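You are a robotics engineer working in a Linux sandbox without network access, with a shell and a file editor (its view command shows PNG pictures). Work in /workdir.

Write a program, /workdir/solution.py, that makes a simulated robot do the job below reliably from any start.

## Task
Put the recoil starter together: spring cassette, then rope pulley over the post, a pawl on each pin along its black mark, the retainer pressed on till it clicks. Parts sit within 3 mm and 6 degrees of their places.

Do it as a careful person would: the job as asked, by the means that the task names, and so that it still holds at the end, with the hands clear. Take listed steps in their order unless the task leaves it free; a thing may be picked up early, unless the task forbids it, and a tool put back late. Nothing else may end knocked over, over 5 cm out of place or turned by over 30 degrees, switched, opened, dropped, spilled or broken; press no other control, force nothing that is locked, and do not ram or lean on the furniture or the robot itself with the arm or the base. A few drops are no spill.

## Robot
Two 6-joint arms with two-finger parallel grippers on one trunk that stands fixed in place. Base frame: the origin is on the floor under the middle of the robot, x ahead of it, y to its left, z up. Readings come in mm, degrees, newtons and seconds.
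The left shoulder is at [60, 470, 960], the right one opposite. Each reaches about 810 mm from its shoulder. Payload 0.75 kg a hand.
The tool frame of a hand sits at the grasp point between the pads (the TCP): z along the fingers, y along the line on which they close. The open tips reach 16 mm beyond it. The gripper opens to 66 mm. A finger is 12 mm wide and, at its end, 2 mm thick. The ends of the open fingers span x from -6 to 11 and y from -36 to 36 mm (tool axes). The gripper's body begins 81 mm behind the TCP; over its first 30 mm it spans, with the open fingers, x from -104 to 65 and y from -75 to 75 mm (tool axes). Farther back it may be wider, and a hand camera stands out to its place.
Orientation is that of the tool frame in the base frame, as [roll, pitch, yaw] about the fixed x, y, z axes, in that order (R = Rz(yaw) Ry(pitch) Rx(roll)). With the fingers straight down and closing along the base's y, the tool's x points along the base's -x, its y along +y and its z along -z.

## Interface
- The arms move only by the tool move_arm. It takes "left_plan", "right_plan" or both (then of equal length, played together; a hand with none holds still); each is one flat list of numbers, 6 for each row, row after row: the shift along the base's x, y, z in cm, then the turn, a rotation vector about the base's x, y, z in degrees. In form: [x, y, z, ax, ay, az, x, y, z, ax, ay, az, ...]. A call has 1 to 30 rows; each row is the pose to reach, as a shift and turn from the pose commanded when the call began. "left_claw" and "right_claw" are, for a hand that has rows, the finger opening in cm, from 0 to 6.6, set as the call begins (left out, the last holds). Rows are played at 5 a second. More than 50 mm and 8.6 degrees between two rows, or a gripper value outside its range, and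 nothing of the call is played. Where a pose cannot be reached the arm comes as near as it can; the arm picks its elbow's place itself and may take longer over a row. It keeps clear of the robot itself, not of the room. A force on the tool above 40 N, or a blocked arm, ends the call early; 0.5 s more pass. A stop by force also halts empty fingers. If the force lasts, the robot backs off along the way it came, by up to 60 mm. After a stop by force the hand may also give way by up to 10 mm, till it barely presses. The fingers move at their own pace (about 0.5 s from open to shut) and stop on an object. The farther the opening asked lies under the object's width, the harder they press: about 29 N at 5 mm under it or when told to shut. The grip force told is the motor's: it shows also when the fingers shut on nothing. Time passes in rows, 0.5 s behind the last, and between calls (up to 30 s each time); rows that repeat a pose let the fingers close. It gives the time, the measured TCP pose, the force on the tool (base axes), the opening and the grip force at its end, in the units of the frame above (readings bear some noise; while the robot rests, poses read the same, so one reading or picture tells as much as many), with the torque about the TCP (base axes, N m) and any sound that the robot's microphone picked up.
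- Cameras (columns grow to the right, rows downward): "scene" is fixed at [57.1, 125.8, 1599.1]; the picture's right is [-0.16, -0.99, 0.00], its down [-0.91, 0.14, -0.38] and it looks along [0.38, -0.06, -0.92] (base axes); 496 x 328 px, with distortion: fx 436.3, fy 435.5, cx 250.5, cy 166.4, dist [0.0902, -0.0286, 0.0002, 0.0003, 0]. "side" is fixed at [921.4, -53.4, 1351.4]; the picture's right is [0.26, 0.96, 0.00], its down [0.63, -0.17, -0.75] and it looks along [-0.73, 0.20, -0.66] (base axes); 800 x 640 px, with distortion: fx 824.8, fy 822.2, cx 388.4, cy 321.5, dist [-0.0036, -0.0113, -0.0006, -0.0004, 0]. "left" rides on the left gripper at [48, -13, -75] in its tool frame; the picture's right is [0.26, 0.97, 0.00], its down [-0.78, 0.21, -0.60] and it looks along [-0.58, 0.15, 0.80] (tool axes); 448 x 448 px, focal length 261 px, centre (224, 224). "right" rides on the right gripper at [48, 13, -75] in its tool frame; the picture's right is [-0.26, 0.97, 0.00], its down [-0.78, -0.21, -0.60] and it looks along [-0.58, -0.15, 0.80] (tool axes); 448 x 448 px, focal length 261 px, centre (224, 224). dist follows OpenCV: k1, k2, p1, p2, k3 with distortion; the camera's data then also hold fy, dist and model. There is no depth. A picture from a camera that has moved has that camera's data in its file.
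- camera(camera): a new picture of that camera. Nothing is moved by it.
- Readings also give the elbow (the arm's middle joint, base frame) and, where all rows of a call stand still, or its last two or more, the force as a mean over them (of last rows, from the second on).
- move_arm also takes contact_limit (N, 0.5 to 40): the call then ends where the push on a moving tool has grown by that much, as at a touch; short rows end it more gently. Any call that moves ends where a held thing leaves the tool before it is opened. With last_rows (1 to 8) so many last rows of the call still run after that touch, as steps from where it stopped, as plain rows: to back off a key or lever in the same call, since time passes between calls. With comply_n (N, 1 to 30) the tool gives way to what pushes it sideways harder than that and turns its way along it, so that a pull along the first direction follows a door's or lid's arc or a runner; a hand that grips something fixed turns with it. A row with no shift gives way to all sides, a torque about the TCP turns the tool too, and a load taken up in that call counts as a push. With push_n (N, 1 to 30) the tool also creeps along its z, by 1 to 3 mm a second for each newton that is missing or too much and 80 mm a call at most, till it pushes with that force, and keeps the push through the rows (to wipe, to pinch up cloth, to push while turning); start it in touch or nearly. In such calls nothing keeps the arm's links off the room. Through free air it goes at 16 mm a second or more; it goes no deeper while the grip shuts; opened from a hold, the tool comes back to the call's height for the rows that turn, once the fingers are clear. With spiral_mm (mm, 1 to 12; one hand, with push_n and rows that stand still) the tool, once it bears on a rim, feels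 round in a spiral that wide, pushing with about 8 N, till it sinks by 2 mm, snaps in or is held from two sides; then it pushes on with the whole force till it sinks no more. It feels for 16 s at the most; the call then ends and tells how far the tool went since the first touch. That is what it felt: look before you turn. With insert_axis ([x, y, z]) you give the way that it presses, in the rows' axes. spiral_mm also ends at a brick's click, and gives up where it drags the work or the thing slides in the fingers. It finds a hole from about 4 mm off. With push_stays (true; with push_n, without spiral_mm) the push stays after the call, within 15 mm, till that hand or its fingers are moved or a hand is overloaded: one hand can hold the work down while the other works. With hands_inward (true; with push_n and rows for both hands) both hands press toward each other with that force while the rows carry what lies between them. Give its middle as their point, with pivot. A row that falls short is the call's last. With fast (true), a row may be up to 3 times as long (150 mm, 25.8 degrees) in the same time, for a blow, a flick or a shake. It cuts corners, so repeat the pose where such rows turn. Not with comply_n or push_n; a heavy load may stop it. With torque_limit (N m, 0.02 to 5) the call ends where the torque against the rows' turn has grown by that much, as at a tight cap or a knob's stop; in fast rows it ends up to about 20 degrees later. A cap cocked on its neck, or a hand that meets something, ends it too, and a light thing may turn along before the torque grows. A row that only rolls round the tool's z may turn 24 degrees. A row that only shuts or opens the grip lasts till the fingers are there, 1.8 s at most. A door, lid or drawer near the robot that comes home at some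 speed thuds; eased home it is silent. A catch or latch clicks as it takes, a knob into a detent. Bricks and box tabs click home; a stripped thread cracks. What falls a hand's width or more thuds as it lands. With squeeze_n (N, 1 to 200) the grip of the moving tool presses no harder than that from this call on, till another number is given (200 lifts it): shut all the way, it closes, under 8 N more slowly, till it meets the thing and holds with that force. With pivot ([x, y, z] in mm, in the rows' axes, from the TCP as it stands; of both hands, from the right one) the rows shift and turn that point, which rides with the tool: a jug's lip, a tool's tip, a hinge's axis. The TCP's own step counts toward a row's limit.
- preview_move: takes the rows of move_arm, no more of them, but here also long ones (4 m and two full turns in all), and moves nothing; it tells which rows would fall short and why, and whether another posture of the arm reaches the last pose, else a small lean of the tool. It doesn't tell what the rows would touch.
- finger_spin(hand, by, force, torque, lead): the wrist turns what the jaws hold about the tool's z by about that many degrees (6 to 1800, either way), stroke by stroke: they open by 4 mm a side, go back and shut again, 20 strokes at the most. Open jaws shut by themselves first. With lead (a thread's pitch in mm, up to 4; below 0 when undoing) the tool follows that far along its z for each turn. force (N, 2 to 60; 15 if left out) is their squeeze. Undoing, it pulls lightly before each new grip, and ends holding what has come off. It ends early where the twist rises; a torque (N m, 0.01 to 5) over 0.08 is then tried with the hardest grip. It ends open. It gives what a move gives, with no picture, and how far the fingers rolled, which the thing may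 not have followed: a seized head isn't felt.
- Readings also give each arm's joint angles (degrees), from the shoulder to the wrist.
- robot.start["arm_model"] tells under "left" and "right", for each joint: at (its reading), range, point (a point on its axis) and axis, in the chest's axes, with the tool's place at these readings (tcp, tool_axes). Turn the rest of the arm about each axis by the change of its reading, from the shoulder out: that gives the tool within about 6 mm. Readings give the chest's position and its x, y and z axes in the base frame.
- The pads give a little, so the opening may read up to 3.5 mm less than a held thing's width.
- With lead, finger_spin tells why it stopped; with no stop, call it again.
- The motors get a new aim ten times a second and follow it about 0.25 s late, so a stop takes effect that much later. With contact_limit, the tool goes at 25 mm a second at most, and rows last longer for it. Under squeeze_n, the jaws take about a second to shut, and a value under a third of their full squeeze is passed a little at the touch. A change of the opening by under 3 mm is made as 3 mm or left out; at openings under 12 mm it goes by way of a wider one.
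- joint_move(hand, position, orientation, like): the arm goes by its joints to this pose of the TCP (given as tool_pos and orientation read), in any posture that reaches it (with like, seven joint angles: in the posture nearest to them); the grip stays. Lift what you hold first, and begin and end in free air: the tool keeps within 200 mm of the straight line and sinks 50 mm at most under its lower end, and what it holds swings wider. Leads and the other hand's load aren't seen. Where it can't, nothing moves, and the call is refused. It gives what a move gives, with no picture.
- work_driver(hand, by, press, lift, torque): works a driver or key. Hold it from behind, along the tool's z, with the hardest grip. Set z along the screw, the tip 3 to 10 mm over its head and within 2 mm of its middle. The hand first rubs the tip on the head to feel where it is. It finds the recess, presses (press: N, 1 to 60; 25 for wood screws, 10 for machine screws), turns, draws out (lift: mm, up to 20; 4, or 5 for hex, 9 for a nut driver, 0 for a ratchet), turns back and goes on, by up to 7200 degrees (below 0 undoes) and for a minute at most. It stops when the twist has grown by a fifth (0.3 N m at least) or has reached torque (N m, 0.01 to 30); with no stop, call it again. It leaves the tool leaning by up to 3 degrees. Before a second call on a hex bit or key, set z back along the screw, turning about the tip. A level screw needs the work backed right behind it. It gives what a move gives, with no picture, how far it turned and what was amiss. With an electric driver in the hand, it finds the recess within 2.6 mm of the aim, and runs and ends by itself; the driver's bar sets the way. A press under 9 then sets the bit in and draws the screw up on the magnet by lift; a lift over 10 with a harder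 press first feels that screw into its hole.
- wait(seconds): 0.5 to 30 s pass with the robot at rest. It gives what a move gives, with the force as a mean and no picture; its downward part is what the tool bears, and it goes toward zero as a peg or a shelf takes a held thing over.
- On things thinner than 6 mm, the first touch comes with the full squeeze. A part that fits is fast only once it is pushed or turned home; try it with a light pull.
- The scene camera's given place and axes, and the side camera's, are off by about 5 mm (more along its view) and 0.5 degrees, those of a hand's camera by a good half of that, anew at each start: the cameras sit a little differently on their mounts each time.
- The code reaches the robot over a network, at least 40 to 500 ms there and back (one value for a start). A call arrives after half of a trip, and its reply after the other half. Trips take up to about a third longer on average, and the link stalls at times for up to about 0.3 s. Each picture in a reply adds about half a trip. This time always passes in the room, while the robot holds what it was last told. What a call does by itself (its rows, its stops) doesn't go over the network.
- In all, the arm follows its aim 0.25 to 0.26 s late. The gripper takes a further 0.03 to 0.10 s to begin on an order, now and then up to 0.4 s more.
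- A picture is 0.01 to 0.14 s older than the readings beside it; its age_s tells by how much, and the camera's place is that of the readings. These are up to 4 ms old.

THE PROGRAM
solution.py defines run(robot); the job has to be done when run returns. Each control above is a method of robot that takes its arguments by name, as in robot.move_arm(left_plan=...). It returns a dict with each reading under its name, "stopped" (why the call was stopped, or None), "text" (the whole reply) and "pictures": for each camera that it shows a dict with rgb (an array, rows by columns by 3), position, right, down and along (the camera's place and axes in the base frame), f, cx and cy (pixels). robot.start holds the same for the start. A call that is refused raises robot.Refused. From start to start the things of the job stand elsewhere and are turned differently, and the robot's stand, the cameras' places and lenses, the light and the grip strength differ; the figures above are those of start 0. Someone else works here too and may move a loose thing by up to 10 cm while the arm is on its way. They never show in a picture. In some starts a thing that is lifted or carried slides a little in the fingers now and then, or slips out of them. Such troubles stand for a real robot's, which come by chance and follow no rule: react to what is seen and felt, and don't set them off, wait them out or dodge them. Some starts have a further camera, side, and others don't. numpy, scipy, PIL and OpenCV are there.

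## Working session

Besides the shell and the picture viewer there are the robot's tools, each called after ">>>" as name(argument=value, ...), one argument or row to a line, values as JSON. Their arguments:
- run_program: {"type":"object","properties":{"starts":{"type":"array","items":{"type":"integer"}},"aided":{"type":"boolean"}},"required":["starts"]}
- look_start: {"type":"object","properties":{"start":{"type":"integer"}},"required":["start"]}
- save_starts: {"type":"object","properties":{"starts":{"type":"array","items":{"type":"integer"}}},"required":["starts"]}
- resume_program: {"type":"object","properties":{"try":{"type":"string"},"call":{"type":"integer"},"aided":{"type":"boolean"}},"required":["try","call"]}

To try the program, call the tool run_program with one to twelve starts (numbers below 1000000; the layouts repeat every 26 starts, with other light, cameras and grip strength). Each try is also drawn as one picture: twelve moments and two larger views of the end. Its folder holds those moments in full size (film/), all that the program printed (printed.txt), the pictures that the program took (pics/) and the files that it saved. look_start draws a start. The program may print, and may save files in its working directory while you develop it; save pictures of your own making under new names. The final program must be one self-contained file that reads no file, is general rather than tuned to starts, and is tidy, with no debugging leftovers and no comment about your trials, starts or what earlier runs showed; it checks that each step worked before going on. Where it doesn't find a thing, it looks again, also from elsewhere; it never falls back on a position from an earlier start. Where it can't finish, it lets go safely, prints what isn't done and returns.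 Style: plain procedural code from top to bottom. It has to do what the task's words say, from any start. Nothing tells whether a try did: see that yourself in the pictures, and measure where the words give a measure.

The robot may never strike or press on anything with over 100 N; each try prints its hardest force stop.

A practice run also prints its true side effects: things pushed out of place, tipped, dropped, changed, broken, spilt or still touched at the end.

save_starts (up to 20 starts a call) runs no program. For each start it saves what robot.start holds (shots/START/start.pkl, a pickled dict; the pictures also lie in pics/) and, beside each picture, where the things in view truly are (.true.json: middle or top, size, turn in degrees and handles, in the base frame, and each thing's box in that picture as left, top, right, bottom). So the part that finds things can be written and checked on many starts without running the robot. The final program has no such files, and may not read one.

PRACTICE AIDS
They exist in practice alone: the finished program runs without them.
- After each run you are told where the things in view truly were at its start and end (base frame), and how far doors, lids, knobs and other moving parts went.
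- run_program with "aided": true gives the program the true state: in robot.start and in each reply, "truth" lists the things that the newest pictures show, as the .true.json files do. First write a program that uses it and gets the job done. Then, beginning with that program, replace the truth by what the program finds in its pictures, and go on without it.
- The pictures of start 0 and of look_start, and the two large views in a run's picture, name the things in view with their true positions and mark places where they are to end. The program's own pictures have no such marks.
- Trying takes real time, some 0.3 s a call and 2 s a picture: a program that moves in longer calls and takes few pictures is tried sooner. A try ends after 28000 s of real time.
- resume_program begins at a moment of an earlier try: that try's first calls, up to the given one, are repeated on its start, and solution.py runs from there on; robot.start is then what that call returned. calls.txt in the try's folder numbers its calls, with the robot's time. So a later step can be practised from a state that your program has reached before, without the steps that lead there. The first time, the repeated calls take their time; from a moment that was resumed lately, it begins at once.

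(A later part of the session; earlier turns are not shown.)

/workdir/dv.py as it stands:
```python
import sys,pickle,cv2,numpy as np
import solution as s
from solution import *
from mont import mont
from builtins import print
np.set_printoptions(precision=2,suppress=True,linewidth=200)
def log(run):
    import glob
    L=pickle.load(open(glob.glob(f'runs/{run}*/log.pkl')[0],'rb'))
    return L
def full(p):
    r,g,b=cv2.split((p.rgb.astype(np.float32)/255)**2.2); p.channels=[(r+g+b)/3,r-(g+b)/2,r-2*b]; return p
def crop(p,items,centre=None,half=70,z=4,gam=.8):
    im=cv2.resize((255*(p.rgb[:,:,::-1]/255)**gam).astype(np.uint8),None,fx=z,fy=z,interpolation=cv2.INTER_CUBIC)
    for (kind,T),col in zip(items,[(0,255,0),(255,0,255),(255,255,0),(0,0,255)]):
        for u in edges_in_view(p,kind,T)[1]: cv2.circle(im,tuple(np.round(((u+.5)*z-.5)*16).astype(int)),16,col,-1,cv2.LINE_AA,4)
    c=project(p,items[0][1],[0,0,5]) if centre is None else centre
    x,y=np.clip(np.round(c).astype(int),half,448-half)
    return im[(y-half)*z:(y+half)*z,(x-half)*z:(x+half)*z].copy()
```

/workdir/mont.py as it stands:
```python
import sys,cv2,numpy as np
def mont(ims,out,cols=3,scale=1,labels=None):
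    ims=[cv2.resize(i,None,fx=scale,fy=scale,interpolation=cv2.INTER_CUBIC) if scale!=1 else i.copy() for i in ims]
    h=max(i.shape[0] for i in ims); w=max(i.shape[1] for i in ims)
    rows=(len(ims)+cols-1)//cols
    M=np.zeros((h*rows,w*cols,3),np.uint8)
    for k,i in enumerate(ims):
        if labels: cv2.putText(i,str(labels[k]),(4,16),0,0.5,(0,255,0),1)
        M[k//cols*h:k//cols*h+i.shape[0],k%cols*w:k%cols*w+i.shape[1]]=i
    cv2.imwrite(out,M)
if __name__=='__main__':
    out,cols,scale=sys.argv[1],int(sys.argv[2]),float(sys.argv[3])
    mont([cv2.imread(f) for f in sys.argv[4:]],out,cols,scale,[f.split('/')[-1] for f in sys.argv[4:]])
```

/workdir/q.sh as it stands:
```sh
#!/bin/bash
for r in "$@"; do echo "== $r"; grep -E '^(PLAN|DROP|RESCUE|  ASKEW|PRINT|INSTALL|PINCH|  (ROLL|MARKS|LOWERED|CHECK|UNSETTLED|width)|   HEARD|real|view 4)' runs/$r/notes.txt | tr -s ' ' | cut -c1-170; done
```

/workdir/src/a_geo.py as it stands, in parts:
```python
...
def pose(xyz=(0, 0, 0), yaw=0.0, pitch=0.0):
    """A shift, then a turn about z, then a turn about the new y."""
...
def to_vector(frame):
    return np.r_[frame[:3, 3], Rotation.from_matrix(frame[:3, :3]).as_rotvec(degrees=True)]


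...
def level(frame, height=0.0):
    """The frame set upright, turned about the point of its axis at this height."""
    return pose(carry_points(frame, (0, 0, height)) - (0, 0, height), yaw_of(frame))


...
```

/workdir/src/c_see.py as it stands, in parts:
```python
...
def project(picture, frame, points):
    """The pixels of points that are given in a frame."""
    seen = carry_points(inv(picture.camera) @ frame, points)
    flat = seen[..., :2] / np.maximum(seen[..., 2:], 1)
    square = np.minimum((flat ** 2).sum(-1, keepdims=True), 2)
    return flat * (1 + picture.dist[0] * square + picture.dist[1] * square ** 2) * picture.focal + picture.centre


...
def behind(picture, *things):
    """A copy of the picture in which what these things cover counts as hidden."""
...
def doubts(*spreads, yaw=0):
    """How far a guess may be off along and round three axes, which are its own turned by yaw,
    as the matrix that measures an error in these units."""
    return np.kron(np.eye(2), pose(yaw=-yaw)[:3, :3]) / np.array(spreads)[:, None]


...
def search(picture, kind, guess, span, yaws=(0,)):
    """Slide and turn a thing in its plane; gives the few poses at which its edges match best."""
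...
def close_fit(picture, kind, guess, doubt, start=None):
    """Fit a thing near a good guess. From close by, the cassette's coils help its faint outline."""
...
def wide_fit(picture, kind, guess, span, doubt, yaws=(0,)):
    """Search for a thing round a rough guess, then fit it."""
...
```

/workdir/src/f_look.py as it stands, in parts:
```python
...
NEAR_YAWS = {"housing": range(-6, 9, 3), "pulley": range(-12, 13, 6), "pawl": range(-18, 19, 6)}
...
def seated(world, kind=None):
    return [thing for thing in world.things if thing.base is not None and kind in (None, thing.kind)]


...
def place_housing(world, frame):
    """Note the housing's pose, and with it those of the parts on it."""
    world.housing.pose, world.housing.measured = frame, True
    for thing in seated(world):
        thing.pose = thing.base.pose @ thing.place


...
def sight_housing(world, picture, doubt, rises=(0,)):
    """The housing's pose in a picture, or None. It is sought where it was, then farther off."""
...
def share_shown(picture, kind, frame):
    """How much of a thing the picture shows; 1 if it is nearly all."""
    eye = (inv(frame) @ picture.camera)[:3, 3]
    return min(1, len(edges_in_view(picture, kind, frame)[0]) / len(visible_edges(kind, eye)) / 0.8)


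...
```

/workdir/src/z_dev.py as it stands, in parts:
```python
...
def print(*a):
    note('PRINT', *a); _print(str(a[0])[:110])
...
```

>>> run_program(
  starts=[155,156,157,158,159,160,161,162,163,164,165,166],
)

```text
start 155: the program ran to its end; ended at 575 s after 334 calls; force stops 0; side effects: none; picture: runs/048_start155/film.png
truly, at the start (base frame, mm): starter housing middle [406.0, -3.0, 729.0], turned -47.0 degrees; spring cassette middle [453.0, -153.0, 707.0], turned -144.0 degrees; rope pulley middle [281.0, 128.0, 718.0], turned -76.0 degrees; starter pawl middle [594.0, -111.0, 706.0], turned -1.0 degrees; starter pawl middle [257.0, 29.0, 706.0], turned 87.0 degrees; retainer middle [572.0, -54.0, 709.0], turned -58.0 degrees; fuel bottle cap middle [495.0, 283.0, 886.0], turned -45.0 degrees; fuel bottle middle [495.0, 283.0, 797.0], turned -45.0 degrees; hose clips carton middle [686.0, 42.0, 737.0], turned -31.0 degrees; funnel middle [608.0, 198.0, 752.0], turned -45.0 degrees
truly, at the end (base frame, mm): starter housing middle [407.0, -1.0, 729.0], turned -48.0 degrees; spring cassette middle [399.0, -8.0, 711.0], turned -125.0 degrees; rope pulley middle [399.0, -8.0, 732.0], turned 141.0 degrees; starter pawl middle [417.0, -12.0, 743.0], turned -28.0 degrees; starter pawl middle [383.0, -4.0, 743.0], turned 152.0 degrees; retainer middle [399.0, -8.0, 756.0], turned -48.0 degrees; fuel bottle cap middle [495.0, 283.0, 886.0], turned -45.0 degrees; index card middle [495.0, 566.0, 703.0], turned -39.0 degrees; ink pad middle [417.0, 728.0, 710.0], turned -45.0 degrees; fuel bottle middle [495.0, 283.0, 797.0], turned -45.0 degrees; rubber stamp middle [290.0, 799.0, 741.0], turned -35.0 degrees
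truly, parts that move: parts scale tare button slides from 0 (shut) to 2 (open) mm: -0 at the start, -0 to -0 on the way, -0 at the end
Trouble: the cassette is not where it was.
The starter is assembled.

start 156: the program ran to its end; ended at 922 s after 499 calls; force stops 0; side effects: none; picture: runs/048_start156/film.png
truly, at the start (base frame, mm): starter housing middle [396.0, 106.0, 729.0], turned -44.0 degrees; spring cassette middle [209.0, 95.0, 707.0], turned 83.0 degrees; rope pulley middle [334.0, -50.0, 718.0], turned -137.0 degrees; starter pawl middle [357.0, 202.0, 706.0], turned 88.0 degrees; starter pawl middle [516.0, 18.0, 706.0], turned -47.0 degrees; retainer middle [391.0, 256.0, 709.0], turned 139.0 degrees; fuel bottle cap middle [389.0, 389.0, 886.0], turned -45.0 degrees; fuel bottle middle [389.0, 389.0, 797.0], turned -45.0 degrees; funnel middle [502.0, 304.0, 752.0], turned -45.0 degrees; hose clips carton middle [580.0, 149.0, 737.0], turned -31.0 degrees; parts scale tare button middle [558.0, 494.0, 721.0], slid to -0.0 (shut 0.0, open 2.0); measuring jug middle [742.0, 361.0, 774.0], turned 55.0 degrees
truly, at the end (base frame, mm): starter housing middle [392.0, 107.0, 729.0], turned -46.0 degrees; rope pulley middle [384.0, 99.0, 732.0], turned -118.0 degrees; starter pawl middle [385.0, 117.0, 743.0], turned 76.0 degrees; starter pawl middle [384.0, 82.0, 743.0], turned -106.0 degrees; retainer middle [385.0, 99.0, 756.0], turned 136.0 degrees; fuel bottle cap middle [389.0, 389.0, 886.0], turned -45.0 degrees; fuel bottle middle [389.0, 389.0, 797.0], turned -45.0 degrees; index card middle [389.0, 672.0, 703.0], turned -39.0 degrees; parts scale tare button middle [558.0, 494.0, 721.0], slid to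 -0.0 (shut 0.0, open 2.0); parts scale middle [580.0, 594.0, 711.0], turned -45.0 degrees
truly, parts that move: parts scale tare button slides from 0 (shut) to 2 (open) mm: -0 at the start, -0 to -0 on the way, -0 at the end
Trouble: the housing is not where it was.
Trouble: no free way for the left arm.
The starter is assembled.

start 157: the program ran to its end; ended at 401 s after 279 calls; force stops 0; side effects: none; picture: runs/048_start157/film.png
truly, at the start (base frame, mm): starter housing middle [491.0, -20.0, 729.0], turned -82.0 degrees; spring cassette middle [531.0, 141.0, 707.0], turned 132.0 degrees; rope pulley middle [427.0, 139.0, 718.0], turned 180.0 degrees; starter pawl middle [506.0, -179.0, 706.0], turned 163.0 degrees; starter pawl middle [326.0, -109.0, 706.0], turned -139.0 degrees; retainer middle [427.0, -149.0, 709.0], turned 8.0 degrees; hose clips carton middle [665.0, -155.0, 737.0], turned -76.0 degrees; fuel bottle cap middle [700.0, 150.0, 886.0], turned -90.0 degrees; fuel bottle middle [700.0, 150.0, 797.0], turned -90.0 degrees
truly, at the end (base frame, mm): starter housing middle [490.0, -19.0, 729.0], turned -82.0 degrees; spring cassette middle [480.0, -21.0, 711.0], turned 110.0 degrees; rope pulley middle [480.0, -20.0, 732.0], turned -36.0 degrees; starter pawl middle [463.0, -17.0, 743.0], turned 155.0 degrees; starter pawl middle [497.0, -24.0, 743.0], turned -24.0 degrees; retainer middle [479.0, -21.0, 756.0], turned 2.0 degrees
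truly, parts that move: parts scale tare button slides from 0 (shut) to 2 (open) mm: -0 at the start, -0 to -0 on the way, -0 at the end
The starter is assembled.

start 158: the program ran to its end; ended at 599 s after 378 calls; force stops 0; side effects: none; picture: runs/048_start158/film.png
truly, at the start (base frame, mm): starter housing middle [426.0, 84.0, 729.0], turned 118.0 degrees; spring cassette middle [486.0, 290.0, 707.0], turned 56.0 degrees; rope pulley middle [569.0, 209.0, 718.0], turned 179.0 degrees; starter pawl middle [584.0, 36.0, 706.0], turned 159.0 degrees; starter pawl middle [506.0, -35.0, 706.0], turned -57.0 degrees; retainer middle [520.0, -108.0, 709.0], turned 59.0 degrees; fuel bottle cap middle [530.0, 389.0, 886.0], turned -45.0 degrees; fuel bottle middle [530.0, 389.0, 797.0], turned -45.0 degrees; funnel middle [643.0, 304.0, 752.0], turned -45.0 degrees; hose clips carton middle [721.0, 148.0, 737.0], turned -31.0 degrees
truly, at the end (base frame, mm): starter housing middle [428.0, 85.0, 729.0], turned 118.0 degrees; spring cassette middle [437.0, 89.0, 711.0], turned 144.0 degrees; rope pulley middle [437.0, 89.0, 732.0], turned -122.0 degrees; starter pawl middle [434.0, 71.0, 743.0], turned -112.0 degrees; starter pawl middle [438.0, 106.0, 743.0], turned -112.0 degrees; retainer middle [437.0, 90.0, 756.0], turned 94.0 degrees; fuel bottle cap middle [530.0, 389.0, 886.0], turned -45.0 degrees; fuel bottle middle [530.0, 389.0, 797.0], turned -45.0 degrees; index card middle [530.0, 672.0, 703.0], turned -39.0 degrees; ink pad middle [452.0, 834.0, 710.0], turned -45.0 degrees
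truly, parts that move: parts scale tare button slides from 0 (shut) to 2 (open) mm: -0 at the start, -0 to -0 on the way, -0 at the end
Trouble: the left arm was stopped: stopped in row 9 (left hand): the held thing left the tool; the commanded p
Trouble: the left arm was stopped: stopped in row 26 (left hand): the held thing left the tool; the commanded 
Trouble: the left arm was stopped: stopped in row 15 (left hand): the held thing left the tool; the commanded 
The starter is assembled.

start 159: the program ran to its end; ended at 552 s after 359 calls; force stops 0; side effects: none; picture: runs/048_start159/film.png
truly, at the start (base frame, mm): starter housing middle [398.0, -92.0, 729.0], turned -175.0 degrees; spring cassette middle [462.0, 54.0, 707.0], turned -126.0 degrees; rope pulley middle [258.0, 35.0, 718.0], turned -117.0 degrees; starter pawl middle [407.0, 137.0, 706.0], turned 22.0 degrees; starter pawl middle [377.0, 78.0, 706.0], turned -24.0 degrees; retainer middle [434.0, -233.0, 709.0], turned 90.0 degrees; fuel bottle cap middle [600.0, 150.0, 886.0], turned -90.0 degrees; fuel bottle middle [600.0, 150.0, 797.0], turned -90.0 degrees; funnel middle [620.0, 10.0, 752.0], turned -90.0 degrees; hose clips carton middle [565.0, -155.0, 737.0], turned -76.0 degrees; parts scale tare button middle [794.0, 105.0, 721.0], slid to -0.0 (shut 0.0, open 2.0)
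truly, at the end (base frame, mm): starter housing middle [397.0, -94.0, 729.0], turned -172.0 degrees; spring cassette middle [396.0, -84.0, 711.0], turned -132.0 degrees; rope pulley middle [396.0, -83.0, 732.0], turned -52.0 degrees; starter pawl middle [381.0, -76.0, 743.0], turned 139.0 degrees; starter pawl middle [411.0, -91.0, 743.0], turned -39.0 degrees; retainer middle [396.0, -84.0, 756.0], turned 115.0 degrees; spark plugs carton middle [565.0, 725.0, 729.0], turned -99.0 degrees
truly, parts that move: parts scale tare button slides from 0 (shut) to 2 (open) mm: -0 at the start, -0 to -0 on the way, -0 at the end
The starter is assembled.

start 160: the program ran to its end; ended at 394 s after 237 calls; force stops 0; side effects: none; picture: runs/048_start160/film.png
truly, at the start (base frame, mm): starter housing middle [439.0, -97.0, 729.0], turned -91.0 degrees; spring cassette middle [532.0, 53.0, 707.0], turned 2.0 degrees; rope pulley middle [367.0, 78.0, 718.0], turned -40.0 degrees; starter pawl middle [320.0, -189.0, 706.0], turned 157.0 degrees; starter pawl middle [300.0, -88.0, 706.0], turned 152.0 degrees; retainer middle [391.0, -244.0, 709.0], turned 112.0 degrees; fuel bottle cap middle [650.0, 100.0, 886.0], turned -90.0 degrees; fuel bottle middle [650.0, 100.0, 797.0], turned -90.0 degrees; hose clips carton middle [615.0, -205.0, 737.0], turned -76.0 degrees; funnel middle [670.0, -40.0, 752.0], turned -90.0 degrees
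truly, at the end (base frame, mm): starter housing middle [439.0, -96.0, 729.0], turned -91.0 degrees; spring cassette middle [428.0, -96.0, 711.0], turned -17.0 degrees; rope pulley middle [429.0, -96.0, 732.0], turned -60.0 degrees; starter pawl middle [443.0, -106.0, 743.0], turned -49.0 degrees; starter pawl middle [415.0, -86.0, 743.0], turned 131.0 degrees; retainer middle [428.0, -95.0, 756.0], turned 125.0 degrees
truly, parts that move: parts scale tare button slides from 0 (shut) to 2 (open) mm: -0 at the start, -0 to -0 on the way, -0 at the end
The starter is assembled.

start 161: the program ran to its end; ended at 622 s after 395 calls; force stops 0; side effects: none; picture: runs/048_start161/film.png
truly, at the start (base frame, mm): starter housing middle [526.0, 116.0, 729.0], turned -45.0 degrees; spring cassette middle [420.0, 298.0, 707.0], turned 142.0 degrees; rope pulley middle [344.0, 173.0, 718.0], turned 14.0 degrees; starter pawl middle [558.0, -26.0, 706.0], turned -112.0 degrees; starter pawl middle [555.0, -90.0, 706.0], turned 68.0 degrees; retainer middle [410.0, 57.0, 709.0], turned 114.0 degrees; fuel bottle cap middle [530.0, 389.0, 886.0], turned -45.0 degrees; fuel bottle middle [530.0, 389.0, 797.0], turned -45.0 degrees; funnel middle [643.0, 304.0, 752.0], turned -45.0 degrees; hose clips carton middle [721.0, 149.0, 737.0], turned -31.0 degrees; parts scale tare button middle [699.0, 495.0, 721.0], slid to -0.0 (shut 0.0, open 2.0)
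truly, at the end (base frame, mm): starter housing middle [572.0, 191.0, 729.0], turned -46.0 degrees; spring cassette middle [565.0, 184.0, 711.0], turned 119.0 degrees; rope pulley middle [565.0, 184.0, 732.0], turned 78.0 degrees; starter pawl middle [569.0, 168.0, 743.0], turned -87.0 degrees; starter pawl middle [561.0, 201.0, 743.0], turned 89.0 degrees; retainer middle [565.0, 184.0, 756.0], turned 146.0 degrees; fuel bottle cap middle [530.0, 389.0, 886.0], turned -45.0 degrees; fuel bottle middle [530.0, 389.0, 797.0], turned -45.0 degrees; index card middle [530.0, 672.0, 703.0], turned -39.0 degrees
truly, parts that move: parts scale tare button slides from 0 (shut) to 2 (open) mm: -0 at the start, -0 to -0 on the way, -0 at the end
Trouble: the right arm was stopped: stopped in row 6 (right hand): the held thing left the tool; the commanded
The starter is assembled.

start 162: the program ran to its end; ended at 683 s after 351 calls; force stops 0; side effects: none; picture: runs/048_start162/film.png
truly, at the start (base frame, mm): starter housing middle [443.0, -69.0, 729.0], turned -101.0 degrees; spring cassette middle [474.0, 106.0, 707.0], turned 168.0 degrees; rope pulley middle [372.0, 96.0, 718.0], turned -157.0 degrees; starter pawl middle [571.0, 73.0, 706.0], turned 45.0 degrees; starter pawl middle [444.0, -179.0, 706.0], turned 160.0 degrees; retainer middle [574.0, -63.0, 709.0], turned 73.0 degrees; fuel bottle cap middle [650.0, 100.0, 886.0], turned -90.0 degrees; hose clips carton middle [615.0, -205.0, 737.0], turned -76.0 degrees; fuel bottle middle [650.0, 100.0, 797.0], turned -90.0 degrees; funnel middle [670.0, -40.0, 752.0], turned -90.0 degrees
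truly, at the end (base frame, mm): starter housing middle [447.0, -71.0, 729.0], turned -101.0 degrees; spring cassette middle [438.0, -69.0, 711.0], turned 123.0 degrees; rope pulley middle [437.0, -69.0, 732.0], turned 165.0 degrees; starter pawl middle [454.0, -66.0, 743.0], turned -3.0 degrees; starter pawl middle [421.0, -72.0, 743.0], turned 178.0 degrees; retainer middle [437.0, -69.0, 756.0], turned 48.0 degrees; spark plugs carton middle [615.0, 675.0, 729.0], turned -99.0 degrees
truly, parts that move: parts scale tare button slides from 0 (shut) to 2 (open) mm: -0 at the start, -0 to -0 on the way, -0 at the end
The starter is assembled.

start 163: the program ran to its end; ended at 511 s after 307 calls; force stops 0; side effects: none; picture: runs/048_start163/film.png
truly, at the start (base frame, mm): starter housing middle [505.0, -7.0, 729.0], turned 44.0 degrees; spring cassette middle [614.0, -144.0, 707.0], turned 24.0 degrees; rope pulley middle [330.0, 49.0, 718.0], turned -58.0 degrees; starter pawl middle [499.0, -222.0, 706.0], turned -110.0 degrees; starter pawl middle [511.0, 136.0, 706.0], turned 112.0 degrees; retainer middle [445.0, -142.0, 709.0], turned -61.0 degrees; fuel bottle cap middle [530.0, 248.0, 886.0], turned -45.0 degrees; fuel bottle middle [530.0, 248.0, 797.0], turned -45.0 degrees; funnel middle [643.0, 163.0, 752.0], turned -45.0 degrees; hose clips carton middle [721.0, 7.0, 737.0], turned -31.0 degrees
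truly, at the end (base frame, mm): starter housing middle [508.0, -7.0, 729.0], turned 46.0 degrees; spring cassette middle [516.0, -14.0, 711.0], turned 46.0 degrees; rope pulley middle [516.0, -13.0, 732.0], turned -57.0 degrees; starter pawl middle [501.0, -4.0, 743.0], turned 134.0 degrees; starter pawl middle [530.0, -23.0, 743.0], turned -47.0 degrees; retainer middle [516.0, -14.0, 756.0], turned 29.0 degrees; fuel bottle cap middle [530.0, 248.0, 886.0], turned -45.0 degrees
truly, parts that move: parts scale tare button slides from 0 (shut) to 2 (open) mm: -0 at the start, -0 to -0 on the way, -0 at the end
Trouble: the right arm was stopped: stopped in row 6 (right hand): the held thing left the tool; the commanded
The starter is assembled.

start 164: the program ran to its end; ended at 901 s after 431 calls; force stops 0; side effects: none; picture: runs/048_start164/film.png
truly, at the start (base frame, mm): starter housing middle [420.0, 80.0, 729.0], turned -45.0 degrees; spring cassette middle [319.0, 222.0, 707.0], turned 138.0 degrees; rope pulley middle [256.0, 108.0, 718.0], turned 166.0 degrees; starter pawl middle [367.0, -131.0, 706.0], turned -119.0 degrees; starter pawl middle [483.0, -16.0, 706.0], turned 69.0 degrees; retainer middle [308.0, 14.0, 709.0], turned -86.0 degrees; fuel bottle cap middle [424.0, 354.0, 886.0], turned -45.0 degrees; fuel bottle middle [424.0, 354.0, 797.0], turned -45.0 degrees; funnel middle [537.0, 269.0, 752.0], turned -45.0 degrees; parts scale tare button middle [593.0, 459.0, 721.0], slid to -0.0 (shut 0.0, open 2.0); hose clips carton middle [615.0, 113.0, 737.0], turned -31.0 degrees; parts scale middle [615.0, 559.0, 711.0], turned -45.0 degrees; measuring jug middle [778.0, 325.0, 774.0], turned 55.0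 degrees; index card middle [424.0, 636.0, 703.0], turned -39.0 degrees
truly, at the end (base frame, mm): starter housing middle [419.0, 81.0, 729.0], turned -46.0 degrees; rope pulley middle [412.0, 73.0, 732.0], turned 61.0 degrees; starter pawl middle [413.0, 90.0, 743.0], turned 72.0 degrees; starter pawl middle [410.0, 55.0, 743.0], turned -108.0 degrees; retainer middle [412.0, 73.0, 756.0], turned -151.0 degrees; fuel bottle cap middle [424.0, 354.0, 886.0], turned -45.0 degrees; fuel bottle middle [424.0, 354.0, 797.0], turned -45.0 degrees; index card middle [424.0, 636.0, 703.0], turned -39.0 degrees; parts scale tare button middle [593.0, 459.0, 721.0], slid to -0.0 (shut 0.0, open 2.0); parts scale middle [615.0, 559.0, 711.0], turned -45.0 degrees
truly, parts that move: parts scale tare button slides from 0 (shut) to 2 (open) mm: -0 at the start, -0 to -0 on the way, -0 at the end
Trouble: the right arm was stopped: stopped in row 11 (right hand): the held thing left the tool; the commande
Trouble: the right arm was stopped: stopped in row 8 (right hand): the held thing left the tool; the commanded
Trouble: the pawl is not where it was.
Trouble: the left arm was stopped: stopped in row 9 (left hand): the held thing left the tool; the commanded p
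The starter is assembled.

start 165: the program ran to its end; ended at 439 s after 278 calls; force stops 0; side effects: none; picture: runs/048_start165/film.png
truly, at the start (base frame, mm): starter housing middle [485.0, 149.0, 729.0], turned -47.0 degrees; spring cassette middle [454.0, 307.0, 707.0], turned -83.0 degrees; rope pulley middle [351.0, 224.0, 718.0], turned -19.0 degrees; starter pawl middle [370.0, 95.0, 706.0], turned -168.0 degrees; starter pawl middle [563.0, -19.0, 706.0], turned -112.0 degrees; retainer middle [336.0, 358.0, 709.0], turned 96.0 degrees; fuel bottle cap middle [495.0, 424.0, 886.0], turned -45.0 degrees; fuel bottle middle [495.0, 424.0, 797.0], turned -45.0 degrees; funnel middle [608.0, 339.0, 752.0], turned -45.0 degrees; hose clips carton middle [686.0, 184.0, 737.0], turned -31.0 degrees; parts scale tare button middle [664.0, 530.0, 721.0], slid to -0.0 (shut 0.0, open 2.0); measuring jug middle [849.0, 396.0, 774.0], turned 55.0 degrees; parts scale middle [686.0, 629.0, 711.0], turned -45.0 degrees
truly, at the end (base frame, mm): starter housing middle [485.0, 150.0, 729.0], turned -48.0 degrees; spring cassette middle [478.0, 142.0, 711.0], turned -56.0 degrees; rope pulley middle [478.0, 143.0, 732.0], turned 62.0 degrees; starter pawl middle [477.0, 126.0, 743.0], turned -107.0 degrees; starter pawl middle [479.0, 161.0, 743.0], turned 72.0 degrees; retainer middle [477.0, 142.0, 756.0], turned 93.0 degrees; fuel bottle cap middle [495.0, 424.0, 886.0], turned -45.0 degrees; fuel bottle middle [495.0, 424.0, 797.0], turned -45.0 degrees; index card middle [495.0, 707.0, 703.0], turned -39.0 degrees
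truly, parts that move: parts scale tare button slides from 0 (shut) to 2 (open) mm: -0 at the start, -0 to -0 on the way, -0 at the end
Trouble: the pawl is not to be seen at its place.
The starter is assembled.

start 166: the program ran to its end; ended at 596 s after 349 calls; force stops 0; side effects: none; picture: runs/048_start166/film.png
truly, at the start (base frame, mm): starter housing middle [298.0, -79.0, 729.0], turned -142.0 degrees; spring cassette middle [437.0, 88.0, 707.0], turned 24.0 degrees; rope pulley middle [299.0, 122.0, 718.0], turned -94.0 degrees; starter pawl middle [525.0, 122.0, 706.0], turned 49.0 degrees; starter pawl middle [443.0, 17.0, 706.0], turned 31.0 degrees; retainer middle [441.0, -186.0, 709.0], turned 103.0 degrees; fuel bottle cap middle [600.0, 150.0, 886.0], turned -90.0 degrees; fuel bottle middle [600.0, 150.0, 797.0], turned -90.0 degrees; hose clips carton middle [565.0, -155.0, 737.0], turned -76.0 degrees; funnel middle [620.0, 10.0, 752.0], turned -90.0 degrees
truly, at the end (base frame, mm): starter housing middle [298.0, -79.0, 729.0], turned -143.0 degrees; spring cassette middle [292.0, -71.0, 711.0], turned -27.0 degrees; rope pulley middle [293.0, -71.0, 732.0], turned -59.0 degrees; starter pawl middle [306.0, -80.0, 743.0], turned -48.0 degrees; retainer middle [292.0, -70.0, 756.0], turned 127.0 degrees; spark plugs carton middle [565.0, 725.0, 729.0], turned -99.0 degrees
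truly, parts that move: parts scale tare button slides from 0 (shut) to 2 (open) mm: -0 at the start, -0 to -0 on the way, -0 at the end
The starter is assembled.
```

```bash
cd /workdir && for r in 158 161 163 164 165 156; do ./q.sh 048_start$r | grep -E '^(==|PLAN|PRINT|RESCUE|  *ASKEW|INSTALL| HEARD)' | sed 's/the commanded.*//; s/stopped: stopped in//' | cut -c1-125; done
```

```text
== 048_start158
INSTALL cassette call 0
PLAN cassette 1.45 left tilt -10 w 54.4 seat [0. 0.] [-26.77 48.81 82.27 9.83 56.96 44.53]
INSTALL pulley call 70
PLAN pulley 0.81 left tilt 5 w 52.0 seat [0. 0.] [-26.39 60.24 54.55 -2.44 62.16 38.33]
 HEARD 85 143.3 ['stopped in row 9 (left hand): the held thing left the tool; 
PRINT Trouble: the left arm was  row 9 (left hand): the held thing left the tool; 
INSTALL pulley call 87
PLAN pulley 1.23 left tilt -5 w 52.0 seat [0. 0.] [-29.9 61.56 51.87 6.16 66.42 104.07]
INSTALL pawl call 131
PLAN pawl 5.92 left tilt 35 w 25.7 relay [500. 260.] [-46.58 65.9 53.01 -13.47 28.37 23.95]
 HEARD 154 234.5 ['stopped in row 26 (left hand): the held thing left the tool; 
PRINT Trouble: the left arm was  row 26 (left hand): the held thing left the tool; 
INSTALL pawl call 156
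PLAN pawl 1.02 left tilt 0 w 10.5 seat [17. 0.] [-30.33 62.51 52.27 0.83 66.23 -63.66]
INSTALL pawl call 195
PLAN pawl 6.32 left tilt 35 w 25.7 relay [500. 260.] [-42.06 67.84 48.85 16.55 31.02 -23.14]
 HEARD 212 313.8 ['stopped in row 15 (left hand): the held thing left the tool; 
PRINT Trouble: the left arm was  row 15 (left hand): the held thing left the tool; 
INSTALL pawl call 214
 ASKEW 0.55 [574.58 96.84 740.04] lean 54.51 r 138.26
PLAN pawl 8.99 left tilt 35 w 25.7 relay [500. 240.] [-39.48 67.35 49.86 18.64 30.97 -26.48]
PLAN pawl 2.28 left tilt 0 w 10.5 seat [-17. 0.] [-27.65 48.83 81.19 0.83 50.99 164.47]
INSTALL retainer call 295
PLAN retainer 7.79 right tilt 30 w 20.5 seat [0. 0.] [ 42.56 51.23 81.47 -33.93 23.74 54.23]
 HEARD 369 581.3 ['heard: snap']
PRINT The starter is assembled.
== 048_start161
INSTALL cassette call 0
PLAN cassette 0.93 left tilt 5 w 54.4 seat [0. 0.] [-27.5 35.32 111.95 5.52 27.45 -15.3 ]
INSTALL pulley call 72
PLAN pulley 1.03 left tilt 5 w 52.0 seat [0. 0.] [-46.82 34.71 108.77 -1.67 31.92 34.38]
INSTALL pawl call 121
PLAN pawl 5.73 right tilt 30 w 25.7 relay [480. 40.] [ 37.14 63.71 55.2 23.76 36.64 -44.87]
PLAN pawl 7.36 right tilt 35 w 25.7 relay [380. 120.] [ 37.5 66.31 53.16 25.85 31.32 -44.49]
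PLAN pawl 1.29 left tilt 10 w 10.5 seat [-17. 0.] [-49.13 42.23 96.47 9.33 31.57 -24.69]
INSTALL pawl call 196
PLAN pawl 5.96 right tilt 30 w 25.7 relay [480. 20.] [ 32.05 61.02 62.22 29.48 36.47 -59.32]
 HEARD 219 343.3 ['stopped in row 6 (right hand): the held thing left the tool; 
PRINT Trouble: the right arm was  row 6 (right hand): the held thing left the tool; 
INSTALL pawl call 221
 ASKEW 1.09 [526.2 -66.92 709.18] lean 89.8 r 242.81
RESCUE 11.93 right tilt -60 open 34 26.0 risk 6.05 z [ 0.49 -0.05 -0.87] y [ 0.07 1. -0.01] gap 1.85
PLAN pawl 8.18 right tilt 35 w 25.7 relay [380. 120.] [ 30.01 61.99 62.37 38.37 33.23 -67.1 ]
PLAN pawl 4.5 left tilt -10 w 10.5 seat [17. 0.] [-47.47 52.24 74.88 3.62 62.47 1.19]
INSTALL retainer call 325
PLAN retainer 1.01 left tilt 5 w 20.5 seat [0. 0.] [-50.89 54.14 68.92 2.19 51.6 8.91]
 HEARD 386 606.0 ['heard: snap']
PRINT The starter is assembled.
== 048_start163
INSTALL cassette call 0
PLAN cassette 4.41 right tilt 25 w 54.4 seat [0. 0.] [30.27 61.02 59.02 1.49 33.07 2.23]
INSTALL pulley call 63
PLAN pulley 3.89 right tilt 20 w 52.0 seat [0. 0.] [64.72 52.04 73.37 -8.94 34.11 27.86]
INSTALL pawl call 110
PLAN pawl 5.17 left tilt -10 w 10.5 relay [380. 60.] [-41.01 61.13 56.94 15.36 60.13 101.42]
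PLAN pawl 3.74 right tilt 20 w 10.5 seat [17. 0.] [59.86 59.97 59.72 -3.63 38.83 15.43]
INSTALL pawl call 202
PLAN pawl 5.22 right tilt -25 w 10.5 seat [-17. 0.] [21.45 60.13 61.65 21.85 73.28 45.63]
INSTALL retainer call 241
PLAN retainer 4.65 right tilt -20 w 20.5 seat [0. 0.] [35.39 62.07 54.63 13.3 78.14 33.48]
 HEARD 258 432.7 ['stopped in row 6 (right hand): the held thing left the tool; 
PRINT Trouble: the right arm was  row 6 (right hand): the held thing left the tool; 
INSTALL retainer call 261
PLAN retainer 4.99 right tilt -20 w 20.5 seat [0. 0.] [ 48.5 54.16 71.41 -19.73 60.83 -58.36]
 HEARD 297 487.8 ['heard: snap']
PRINT The starter is assembled.
== 048_start164
INSTALL cassette call 0
PLAN cassette 0.34 left tilt 0 w 54.4 seat [0. 0.] [-44.08 33.54 116.07 1.41 31.55 1.8 ]
INSTALL pulley call 66
PLAN pulley 1.47 left tilt -10 w 52.0 seat [0. 0.] [-57.15 39.63 98.63 -9.98 48.95 -47.99]
INSTALL pawl call 112
PLAN pawl 2.49 right tilt 20 w 25.7 relay [300. 100.] [ 43.94 60.68 58.35 12.03 43.31 -32.19]
PLAN pawl 2.29 right tilt 20 w 25.7 relay [300. 100.] [ 44.34 62.96 53.99 10.82 47.02 -31.62]
 HEARD 140 271.6 ['stopped in row 11 (right hand): the held thing left the tool; 
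PRINT Trouble: the right arm was  row 11 (right hand): the held thing left the tool; 
INSTALL pawl call 142
 ASKEW 0.63 [295.94 35.64 744.08] lean 48.86 r 121.03
 ASKEW 0.57 [287.28 8.93 717.17] lean 49.19 r 138.32
 ASKEW 0.95 [311.54 -21.09 708.6 ] lean 90.03 r 134.48
RESCUE 15.96 right tilt -70 open 34 26.0 risk 6.05 z [-0.31 0.14 -0.94] y [-0.38 -0.93 -0.01] gap -0.06
 HEARD 176 392.4 ['stopped in row 8 (right hand): the held thing left the tool; 
PRINT Trouble: the right arm was  row 8 (right hand): the held thing left the tool; 
INSTALL pawl call 179
PLAN pawl 1.83 right tilt 5 w 10.5 relay [360. -40.] [50.61 43.38 93.45 -8.08 43.07 74.28]
PRINT Trouble: the pawl is not where it was.
INSTALL pawl call 189
PLAN pawl 1.79 right tilt -5 w 10.5 relay [360. -40.] [43.99 60.93 55.9 2.28 68.68 37.79]
 ASKEW 0.53 [306.61 -12.83 723.19] lean 21.77 r 133.06
PLAN pawl 2.5 left tilt 15 w 10.5 seat [-17. 0.] [-58.31 57.42 64.28 -3.29 44.9 16.44]
INSTALL pawl call 268
 ASKEW 0.59 [304.61 -27.89 728.25] lean 50.2 r 142.96
 ASKEW 0.57 [298.07 -1.97 703.7 ] lean 20.39 r 132.8
PLAN pawl 2.37 right tilt 20 w 10.5 relay [300. 100.] [ 44.34 60.35 59.51 11.65 44.27 -33.06]
PLAN pawl 0.65 left tilt 0 w 10.5 seat [17. 0.] [-56.62 41.84 96.51 1.41 42.81 -64.37]
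INSTALL retainer call 347
PLAN retainer 0.48 left tilt 0 w 20.5 seat [0. 0.] [-61.46 52.95 71.13 1.41 57.07 -45.58]
 HEARD 386 822.1 ['stopped in row 9 (left hand): the held thing left the tool; 
PRINT Trouble: the left arm was  row 9 (left hand): the held thing left the tool; 
INSTALL retainer call 389
PLAN retainer 0.81 left tilt -5 w 20.5 seat [0. 0.] [-59.51 53.83 69.53 -4.29 59.26 -70.54]
 HEARD 422 881.2 ['heard: snap']
PRINT The starter is assembled.
== 048_start165
INSTALL cassette call 0
PLAN cassette 0.45 left tilt -5 w 54.4 seat [0. 0.] [-24.82 42.59 95.35 6.11 47.36 31.44]
INSTALL pulley call 66
PLAN pulley 0.53 left tilt -5 w 52.0 seat [0. 0.] [-42.83 35.3 107.57 6.72 42.34 32.8 ]
INSTALL pawl call 109
PLAN pawl 0.72 left tilt 0 w 10.5 seat [-17. 0.] [-50.8 47.72 83.51 2.11 49.9 38.21]
INSTALL pawl call 145
PLAN pawl 8.7 left tilt 45 w 10.5 relay [420. 240.] [-48.14 68.02 53.48 39.64 19.19 -47.99]
PLAN pawl 1.36 left tilt -5 w 10.5 seat [17. 0.] [-29.84 41.51 97.57 -4.19 44.74 -56.05]
PRINT Trouble: the pawl is not to be seen at its place.
INSTALL pawl call 210
INSTALL retainer call 212
PLAN retainer 0.35 left tilt 0 w 20.5 seat [0. 0.] [-22.86 27.09 130.14 2.11 23.9 6.28]
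 HEARD 269 420.2 ['heard: snap']
PRINT The starter is assembled.
== 048_start156
INSTALL cassette call 0
PLAN cassette 3.34 left tilt -30 w 54.4 relay [280. 160.] [-54.42 47.25 92.18 -29.96 62.96 -38.3 ]
PLAN cassette 0.39 left tilt 0 w 54.4 seat [0. 0.] [-54.28 35.05 112.04 -2.52 33.8 -25.87]
INSTALL pulley call 101
PLAN pulley 0.82 left tilt 5 w 52.0 seat [0. 0.] [-61.07 62.58 49.24 -2.51 64.07 -1.64]
INSTALL pawl call 149
PLAN pawl 1.23 left tilt 0 w 25.7 relay [300. 180.] [-41.17 36.85 107.32 -2.52 36.72 48.24]
PLAN pawl 0.37 left tilt 0 w 10.5 seat [17. 0.] [-50.23 34.61 112.53 -2.52 33.75 -20.22]
PRINT Trouble: the housing is not where it was.
PRINT Trouble: no free way for the left arm.
INSTALL pawl call 229
 ASKEW 0.62 [372.96 262.11 722.04] lean 49.8 r 160.16
 ASKEW 0.63 [373.82 251.6 724.51] lean 45.84 r 149.62
 ASKEW 0.39 [389.18 103.71 708.1 ] lean 90.04 r 2.05
 ASKEW 0.57 [406.97 269.84 708.18] lean 89.95 r 167.61
 ASKEW 0.66 [747.77 182.78 720.32] lean 35.71 r 365.49
 ASKEW 0.71 [408.64 117.36 705.98] lean 91.34 r 22.76
 ASKEW 1.0 [400.85 117.65 745.2 ] lean 34.64 r 17.71
RESCUE 6.59 left tilt -25 open 23.5 10.5 risk 3.25 z [-0.28 -0.15 -0.95] y [ 0.32 0.92 -0.24] gap 1.68
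PLAN pawl 1.51 left tilt -5 w 10.5 seat [17. 0.] [-49.05 37.45 106.34 -0.23 41.88 14.01]
INSTALL pawl call 328
 ASKEW 0.69 [727.61 176.66 741.28] lean 22.51 r 343.22
PLAN pawl 4.34 left tilt 20 w 25.7 relay [280. 60.] [-43.43 66.15 46.78 -3.5 47.97 1.05]
PLAN pawl 0.58 left tilt 0 w 10.5 seat [-17. 0.] [-61.39 44.92 89.22 -2.52 46.75 -52.17]
INSTALL retainer call 408
PLAN retainer 0.37 left tilt 0 w 20.5 seat [0. 0.] [-31.89 35.65 108.72 -2.52 36.52 11.52]
 HEARD 490 902.0 ['heard: snap']
PRINT The starter is assembled.
```

```bash
cd /workdir && grep -B42 -A12 'PRINT Trouble: the housing' runs/048_start156/notes.txt | tr -s ' ' | cut -c1-140; echo; grep -B16 -A14 'PRINT Trouble' runs/048_start165/notes.txt | tr -s ' ' | cut -c1-140
```

```text
 sight pawl [294. 182.] 1.51 1.0 [301.46 178.25 701.96] 159.17
PLAN pawl 0.37 left tilt 0 w 10.5 seat [17. 0.] [-50.23 34.61 112.53 -2.52 33.75 -20.22]
 way 0 1.86 2
 [31 over_pawl t=323.8]
 over 0.85 [ 1. -0.41 -0.16 0.13 -0.06 0.67] -0.2
 [32 over_pawl t=327.4]
 over 0.78 [-0.49 0.47 0.17 0.27 -0.01 0.08] -0.03
 z 0.0 [-0.47 -0.71 1.01] [-0.7, -0.7, 1.9] 42.0
 z -1.01 [-0.68 1.42 -1.27] [-1.9, 2.7, 2.4] 42.0
 grip at [ 0.8 -1.5 1.37 -0.44 0.28 0.15]
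 shut 11.3 [ 0.17 -1.28 0.87 -0.39 0.37 0.05]
 shut 10.8 [ 0.25 -1.49 0.66 -0.47 0.42 0.05]
 width 10.8
 [33 held_pawl t=342.8]
 held 0.95 [-1.44 0.02 0.22 -0.49 -0.16 -0.03]
 way 1 2.0 3
 [34 aim_pawl t=346.6]
 held 0.89 [-1.22 0.13 -0.18 -0.13 -0.33 -0.31]
 housing q 0.88 [ 0.62 -0.01 1.09 -0.01 -0.18 -0. ]
 by pawl []
 pulley q 0.8 [ 0.12 0.2 0.8 -0.08 0.1 0.03]
 pulley off [0.45 0.29] []
 UNSETTLED [ 0.96 -0.3 2.06 1.19 0.98 -0.05]
 [35 aim_pawl t=361.5]
 held 0.86 [-1.37 0.04 -0.02 -0.4 -0.22 -0.09]
 loose 0.87 [-1.18 0.15 -0.23 0.12 -0.64 -0.33]
 housing q 0.86 [-0.58 -0.46 -0.56 -0.11 -0.03 0.08]
 by pawl []
 pulley spun 0.74 [-0.02 0.31 0.77 -0.13 0.27 0.07]
 pulley q 0.74 [-0.02 0.31 0.77 -0.13 0.27 0.07]
 pulley off [0.38 0.34] []
 lined [ 0.19 -0.39 -11.65 1.23 0.77 -0.08]
 z 8.65 [-0.71 0.76 8.87] [0.3, -0.6, 3.2] 10.8
 z 5.65 [-0.49 0.69 8.17] [2.9, -2.9, 9.8] 10.8
 z 2.65 [-0.5 0.73 8.27] [-5.4, 5.3, 11.4] 10.8
 z -0.35 [-0.18 0.4 8.17] [0.7, -0.4, 15.0] 10.8
 LOWERED pawl 8.17
 [36 aim_pawl t=366.7]
 held 0.79 [-1.37 0.05 -0.2 -0.3 -0.15 -0.28]
 loose 0.78 [-0.99 0.12 -0.63 -0.23 -1.06 -0.23]
 housing q 0.34 [ 6.83 -4.91 0.42 0.52 -0.13 -5.13]

PRINT Trouble: the housing is not where it was.

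PRINT Trouble: no free way for the left arm.
 z 61.92 [ 0.05 0.21 61.42] [-1.8, 2.0, 2.3] 10.8
 z 58.92 [-0.65 0.98 57.21] [-3.0, 2.1, 2.2] 10.8
 z 55.92 [-0.75 0.96 54.53] [-2.6, 1.2, 2.3] 10.8
 z 52.92 [-0.16 0.73 51.93] [-2.9, 1.3, 3.0] 10.8
 z 49.92 [-0.19 0.5 47.93] [-3.1, 2.7, 2.7] 10.8
 z 46.92 [ 0.22 0.13 45.93] [-0.6, -0.6, 4.2] 10.8
 z 43.92 [ 0.4 0.02 45.82] [-0.8, 1.1, 8.0] 10.8
 z 40.92 [ 0.83 -0.24 45.62] [-1.6, 1.5, 10.7] 10.8
 z 37.92 [ 0.95 -0.37 45.73] [-2.1, 3.3, 12.9] 10.8
 [37 open_pawl t=384.8]

 loose 0.76 [ 0.74 0.33 -0.27 -0.2 1.4 -0.22]
 housing q 0.87 [-0.05 -0.1 -0.08 -0.01 -0.01 -0.02]
 pawl on pin 0.76 [-0.11 0.67 -0.18 -0.19 -0.15 0.44]
 by pawl [0.72]
 pulley q 0.86 [ 0.62 0.76 0.48 -0.54 0.03 0.78]
 pulley off [-0.62 -0.28] [array([ 0.44, -0.72])]
 ROLL -1.33 height 0.87
 [41 open_pawl t=328.6]
 [42 after_pawl t=332.5]
 housing q 0.91 [ 0.41 -1.41 -0.25 0.04 0.07 -0.3 ]
 pawl on pin 0.76 [ 0.55 1.88 -0.07 0.05 0. -28.37]
 by pawl [2.94]
 pulley q 0.92 [ 0.91 -0.3 0.57 -0.56 -0.01 -2.62]
 pulley off [-0.74 0.63] [array([0.62, 0.31])]
 CHECK pawl 0.92 [-1.54 -1.04 -2.44 -2.03 0.54 -0.95]

PRINT Trouble: the pawl is not to be seen at its place.
INSTALL pawl call 210
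 way 0 0.29 2
 [43 see_pawl t=336.2]
 housing q 0.91 [ 0.33 -0.19 0.21 -0.06 -0.05 0.02]
 pawl on pin 0.81 [-0.12 -0.16 0.15 0.06 0.08 27.04]
 by pawl [1.67]
 pulley q 0.82 [-0.1 0.37 0.82 -0.58 -0.04 -2.46]
 pulley off [-0.79 0.39] [array([0.92, 0.31])]
 CHECK pawl 0.94 [-0.74 -0.64 -0.4 -0.45 0.18 -0.37]
INSTALL retainer call 212
 way 0 13.31 2
 [44 see_retainer t=340.6]
 sight retainer [336. 354.] 1.37 0.9 [338.47 353.05 702.17] 0.0
PLAN retainer 0.35 left tilt 0 w 20.5 seat [0. 0.] [-22.86 27.09 130.14 2.11 23.9 6.28]
```

```bash
cd /workdir && cat > _t.py <<'EOF'
from dv import *
L=log('048_start156'); ims=[]
for i in (35,36,37):
    name,side,p,tool,op,prior,w=L[i]; w=pickle.loads(w); p=full(p)
    ims.append(crop(p,[('housing',w.housing.pose),('pulley',w.pulley.pose)],centre=np.array([224,224]),half=224,z=1))
L=log('048_start165')
for i in (40,42,43):
    name,side,p,tool,op,prior,w=L[i]; w=pickle.loads(w); p=full(p)
    ims.append(crop(p,[('pawl',t.pose) for t in w.things if t.kind=='pawl'],centre=project(p,w.housing.pose,[0,0,42]),half=112,z=2))
mont(ims,'pics/m.png',3)
EOF
python _t.py
```

```text
(no output)
```

View /workdir/pics/m.png

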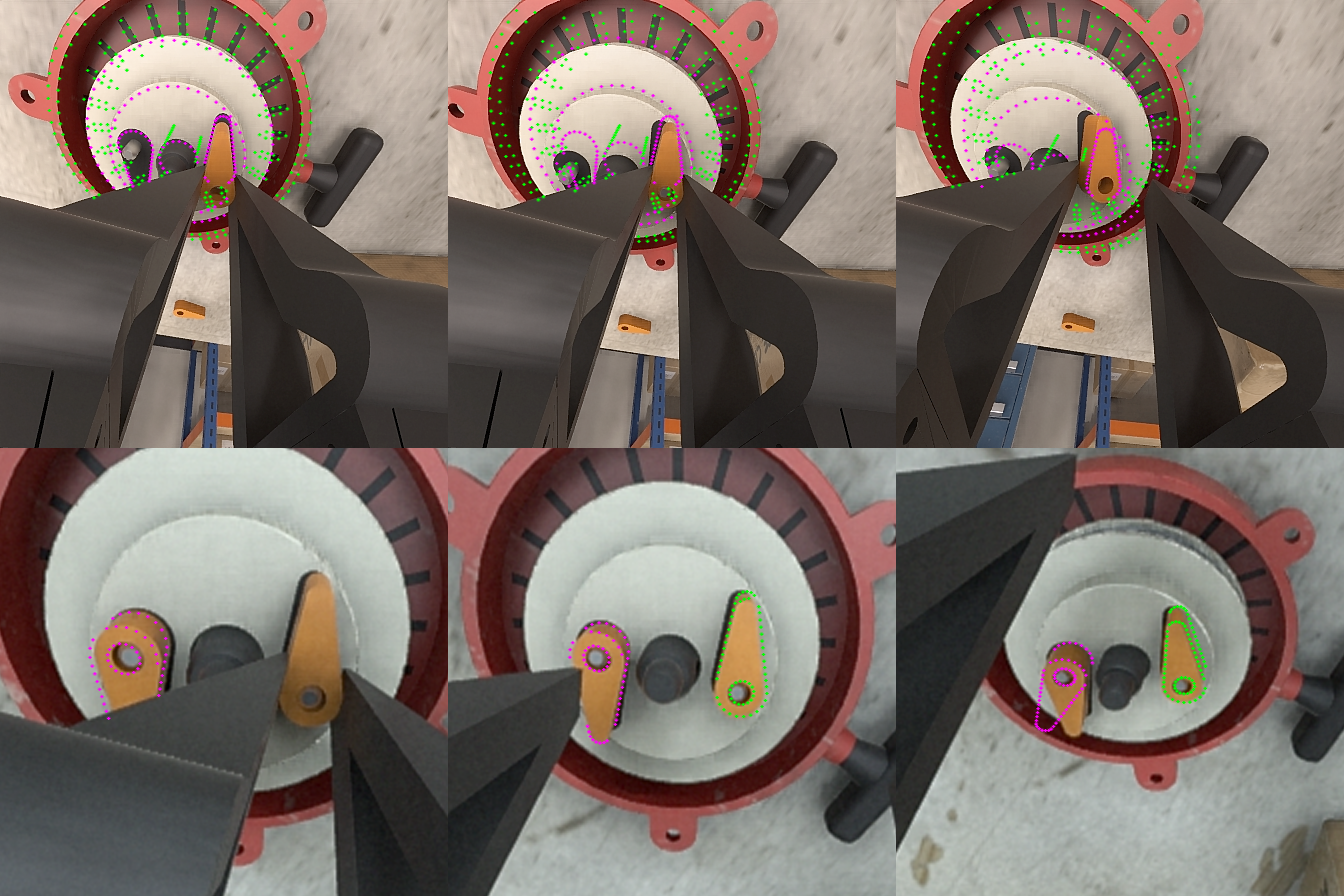

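```bash
cd /workdir && cat > _t.py <<'EOF'
from dv import *
L=log('048_start165')
name,side,p,tool,op,prior,w=L[42]; w=pickle.loads(w); p=full(p)
pw=seated(w,'pawl')[0]; other=[t for t in w.things if t.kind=='pawl' and t is not pw][0]
p=behind(p,('pawl',other.pose)); place_housing(w,level(sight_housing(w,p,doubts(8,8,1,.5,.5,5)),46))
p=behind(p,('post',w.housing.pose))
for c in search(p,'pawl',pw.pose,4.8,range(-30,31,6)):
    f,q=close_fit(p,'pawl',c,doubts(2, 2, 1, 0.7, 0.7, 8)); print(to_vector(inv(pw.pose)@c),to_vector(inv(pw.pose)@f),q,share_shown(p,'pawl',f))
L=log('048_start156')
name,side,p,tool,op,prior,w=L[36]; w=pickle.loads(w); p=full(p)
p=behind(p,('pawl',tool@prior),('pulley',w.pulley.pose),('cassette',w.things[1].pose))
f,q=wide_fit(p,'housing',w.housing.pose,14,doubts(8,8,8,4,4,5),NEAR_YAWS['housing']); print(q,to_vector(inv(w.housing.pose)@f), to_vector(inv(tool)@w.housing.pose@inv(f)@tool))
L=log('048_start158'); ims=[]
for i,l in enumerate(L):
    if l[0] in('inspect_pawl','after_pawl'):
        name,side,p,tool,op,prior,w=l; w=pickle.loads(w); p=full(p)
        c=np.round(project(p,w.housing.pose,[0,0,42])).astype(int); ims.append(cv2.resize(p.rgb[max(0,c[1]-70):c[1]+70,c[0]-70:c[0]+70,::-1],(560,560),interpolation=cv2.INTER_CUBIC))
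mont(ims[1:3],'pics/m.png',2)
EOF
python _t.py
```

```text
[0.  1.2 0.  0.  0.  0. ] [ 0.52  1.85 -0.09 -0.03  0.07 -4.45] 0.6909090909090909 1
[ -0.44   1.64   0.     0.     0.   -30.  ] [  0.55   1.88  -0.07   0.05   0.   -28.37] 0.7555555555555555 0.8522727272727272
[ 2.6  -0.67  0.    0.    0.   12.  ] [ 2.77 -0.16  0.06  0.11  0.04  7.92] 0.37735849056603776 0.9701492537313433
0.3902439024390244 [ 6.61 -5.88 -1.59 -1.02 -0.66 -5.63] [ 7.86  4.55 -2.24 -1.18  0.62 -5.6 ]
```

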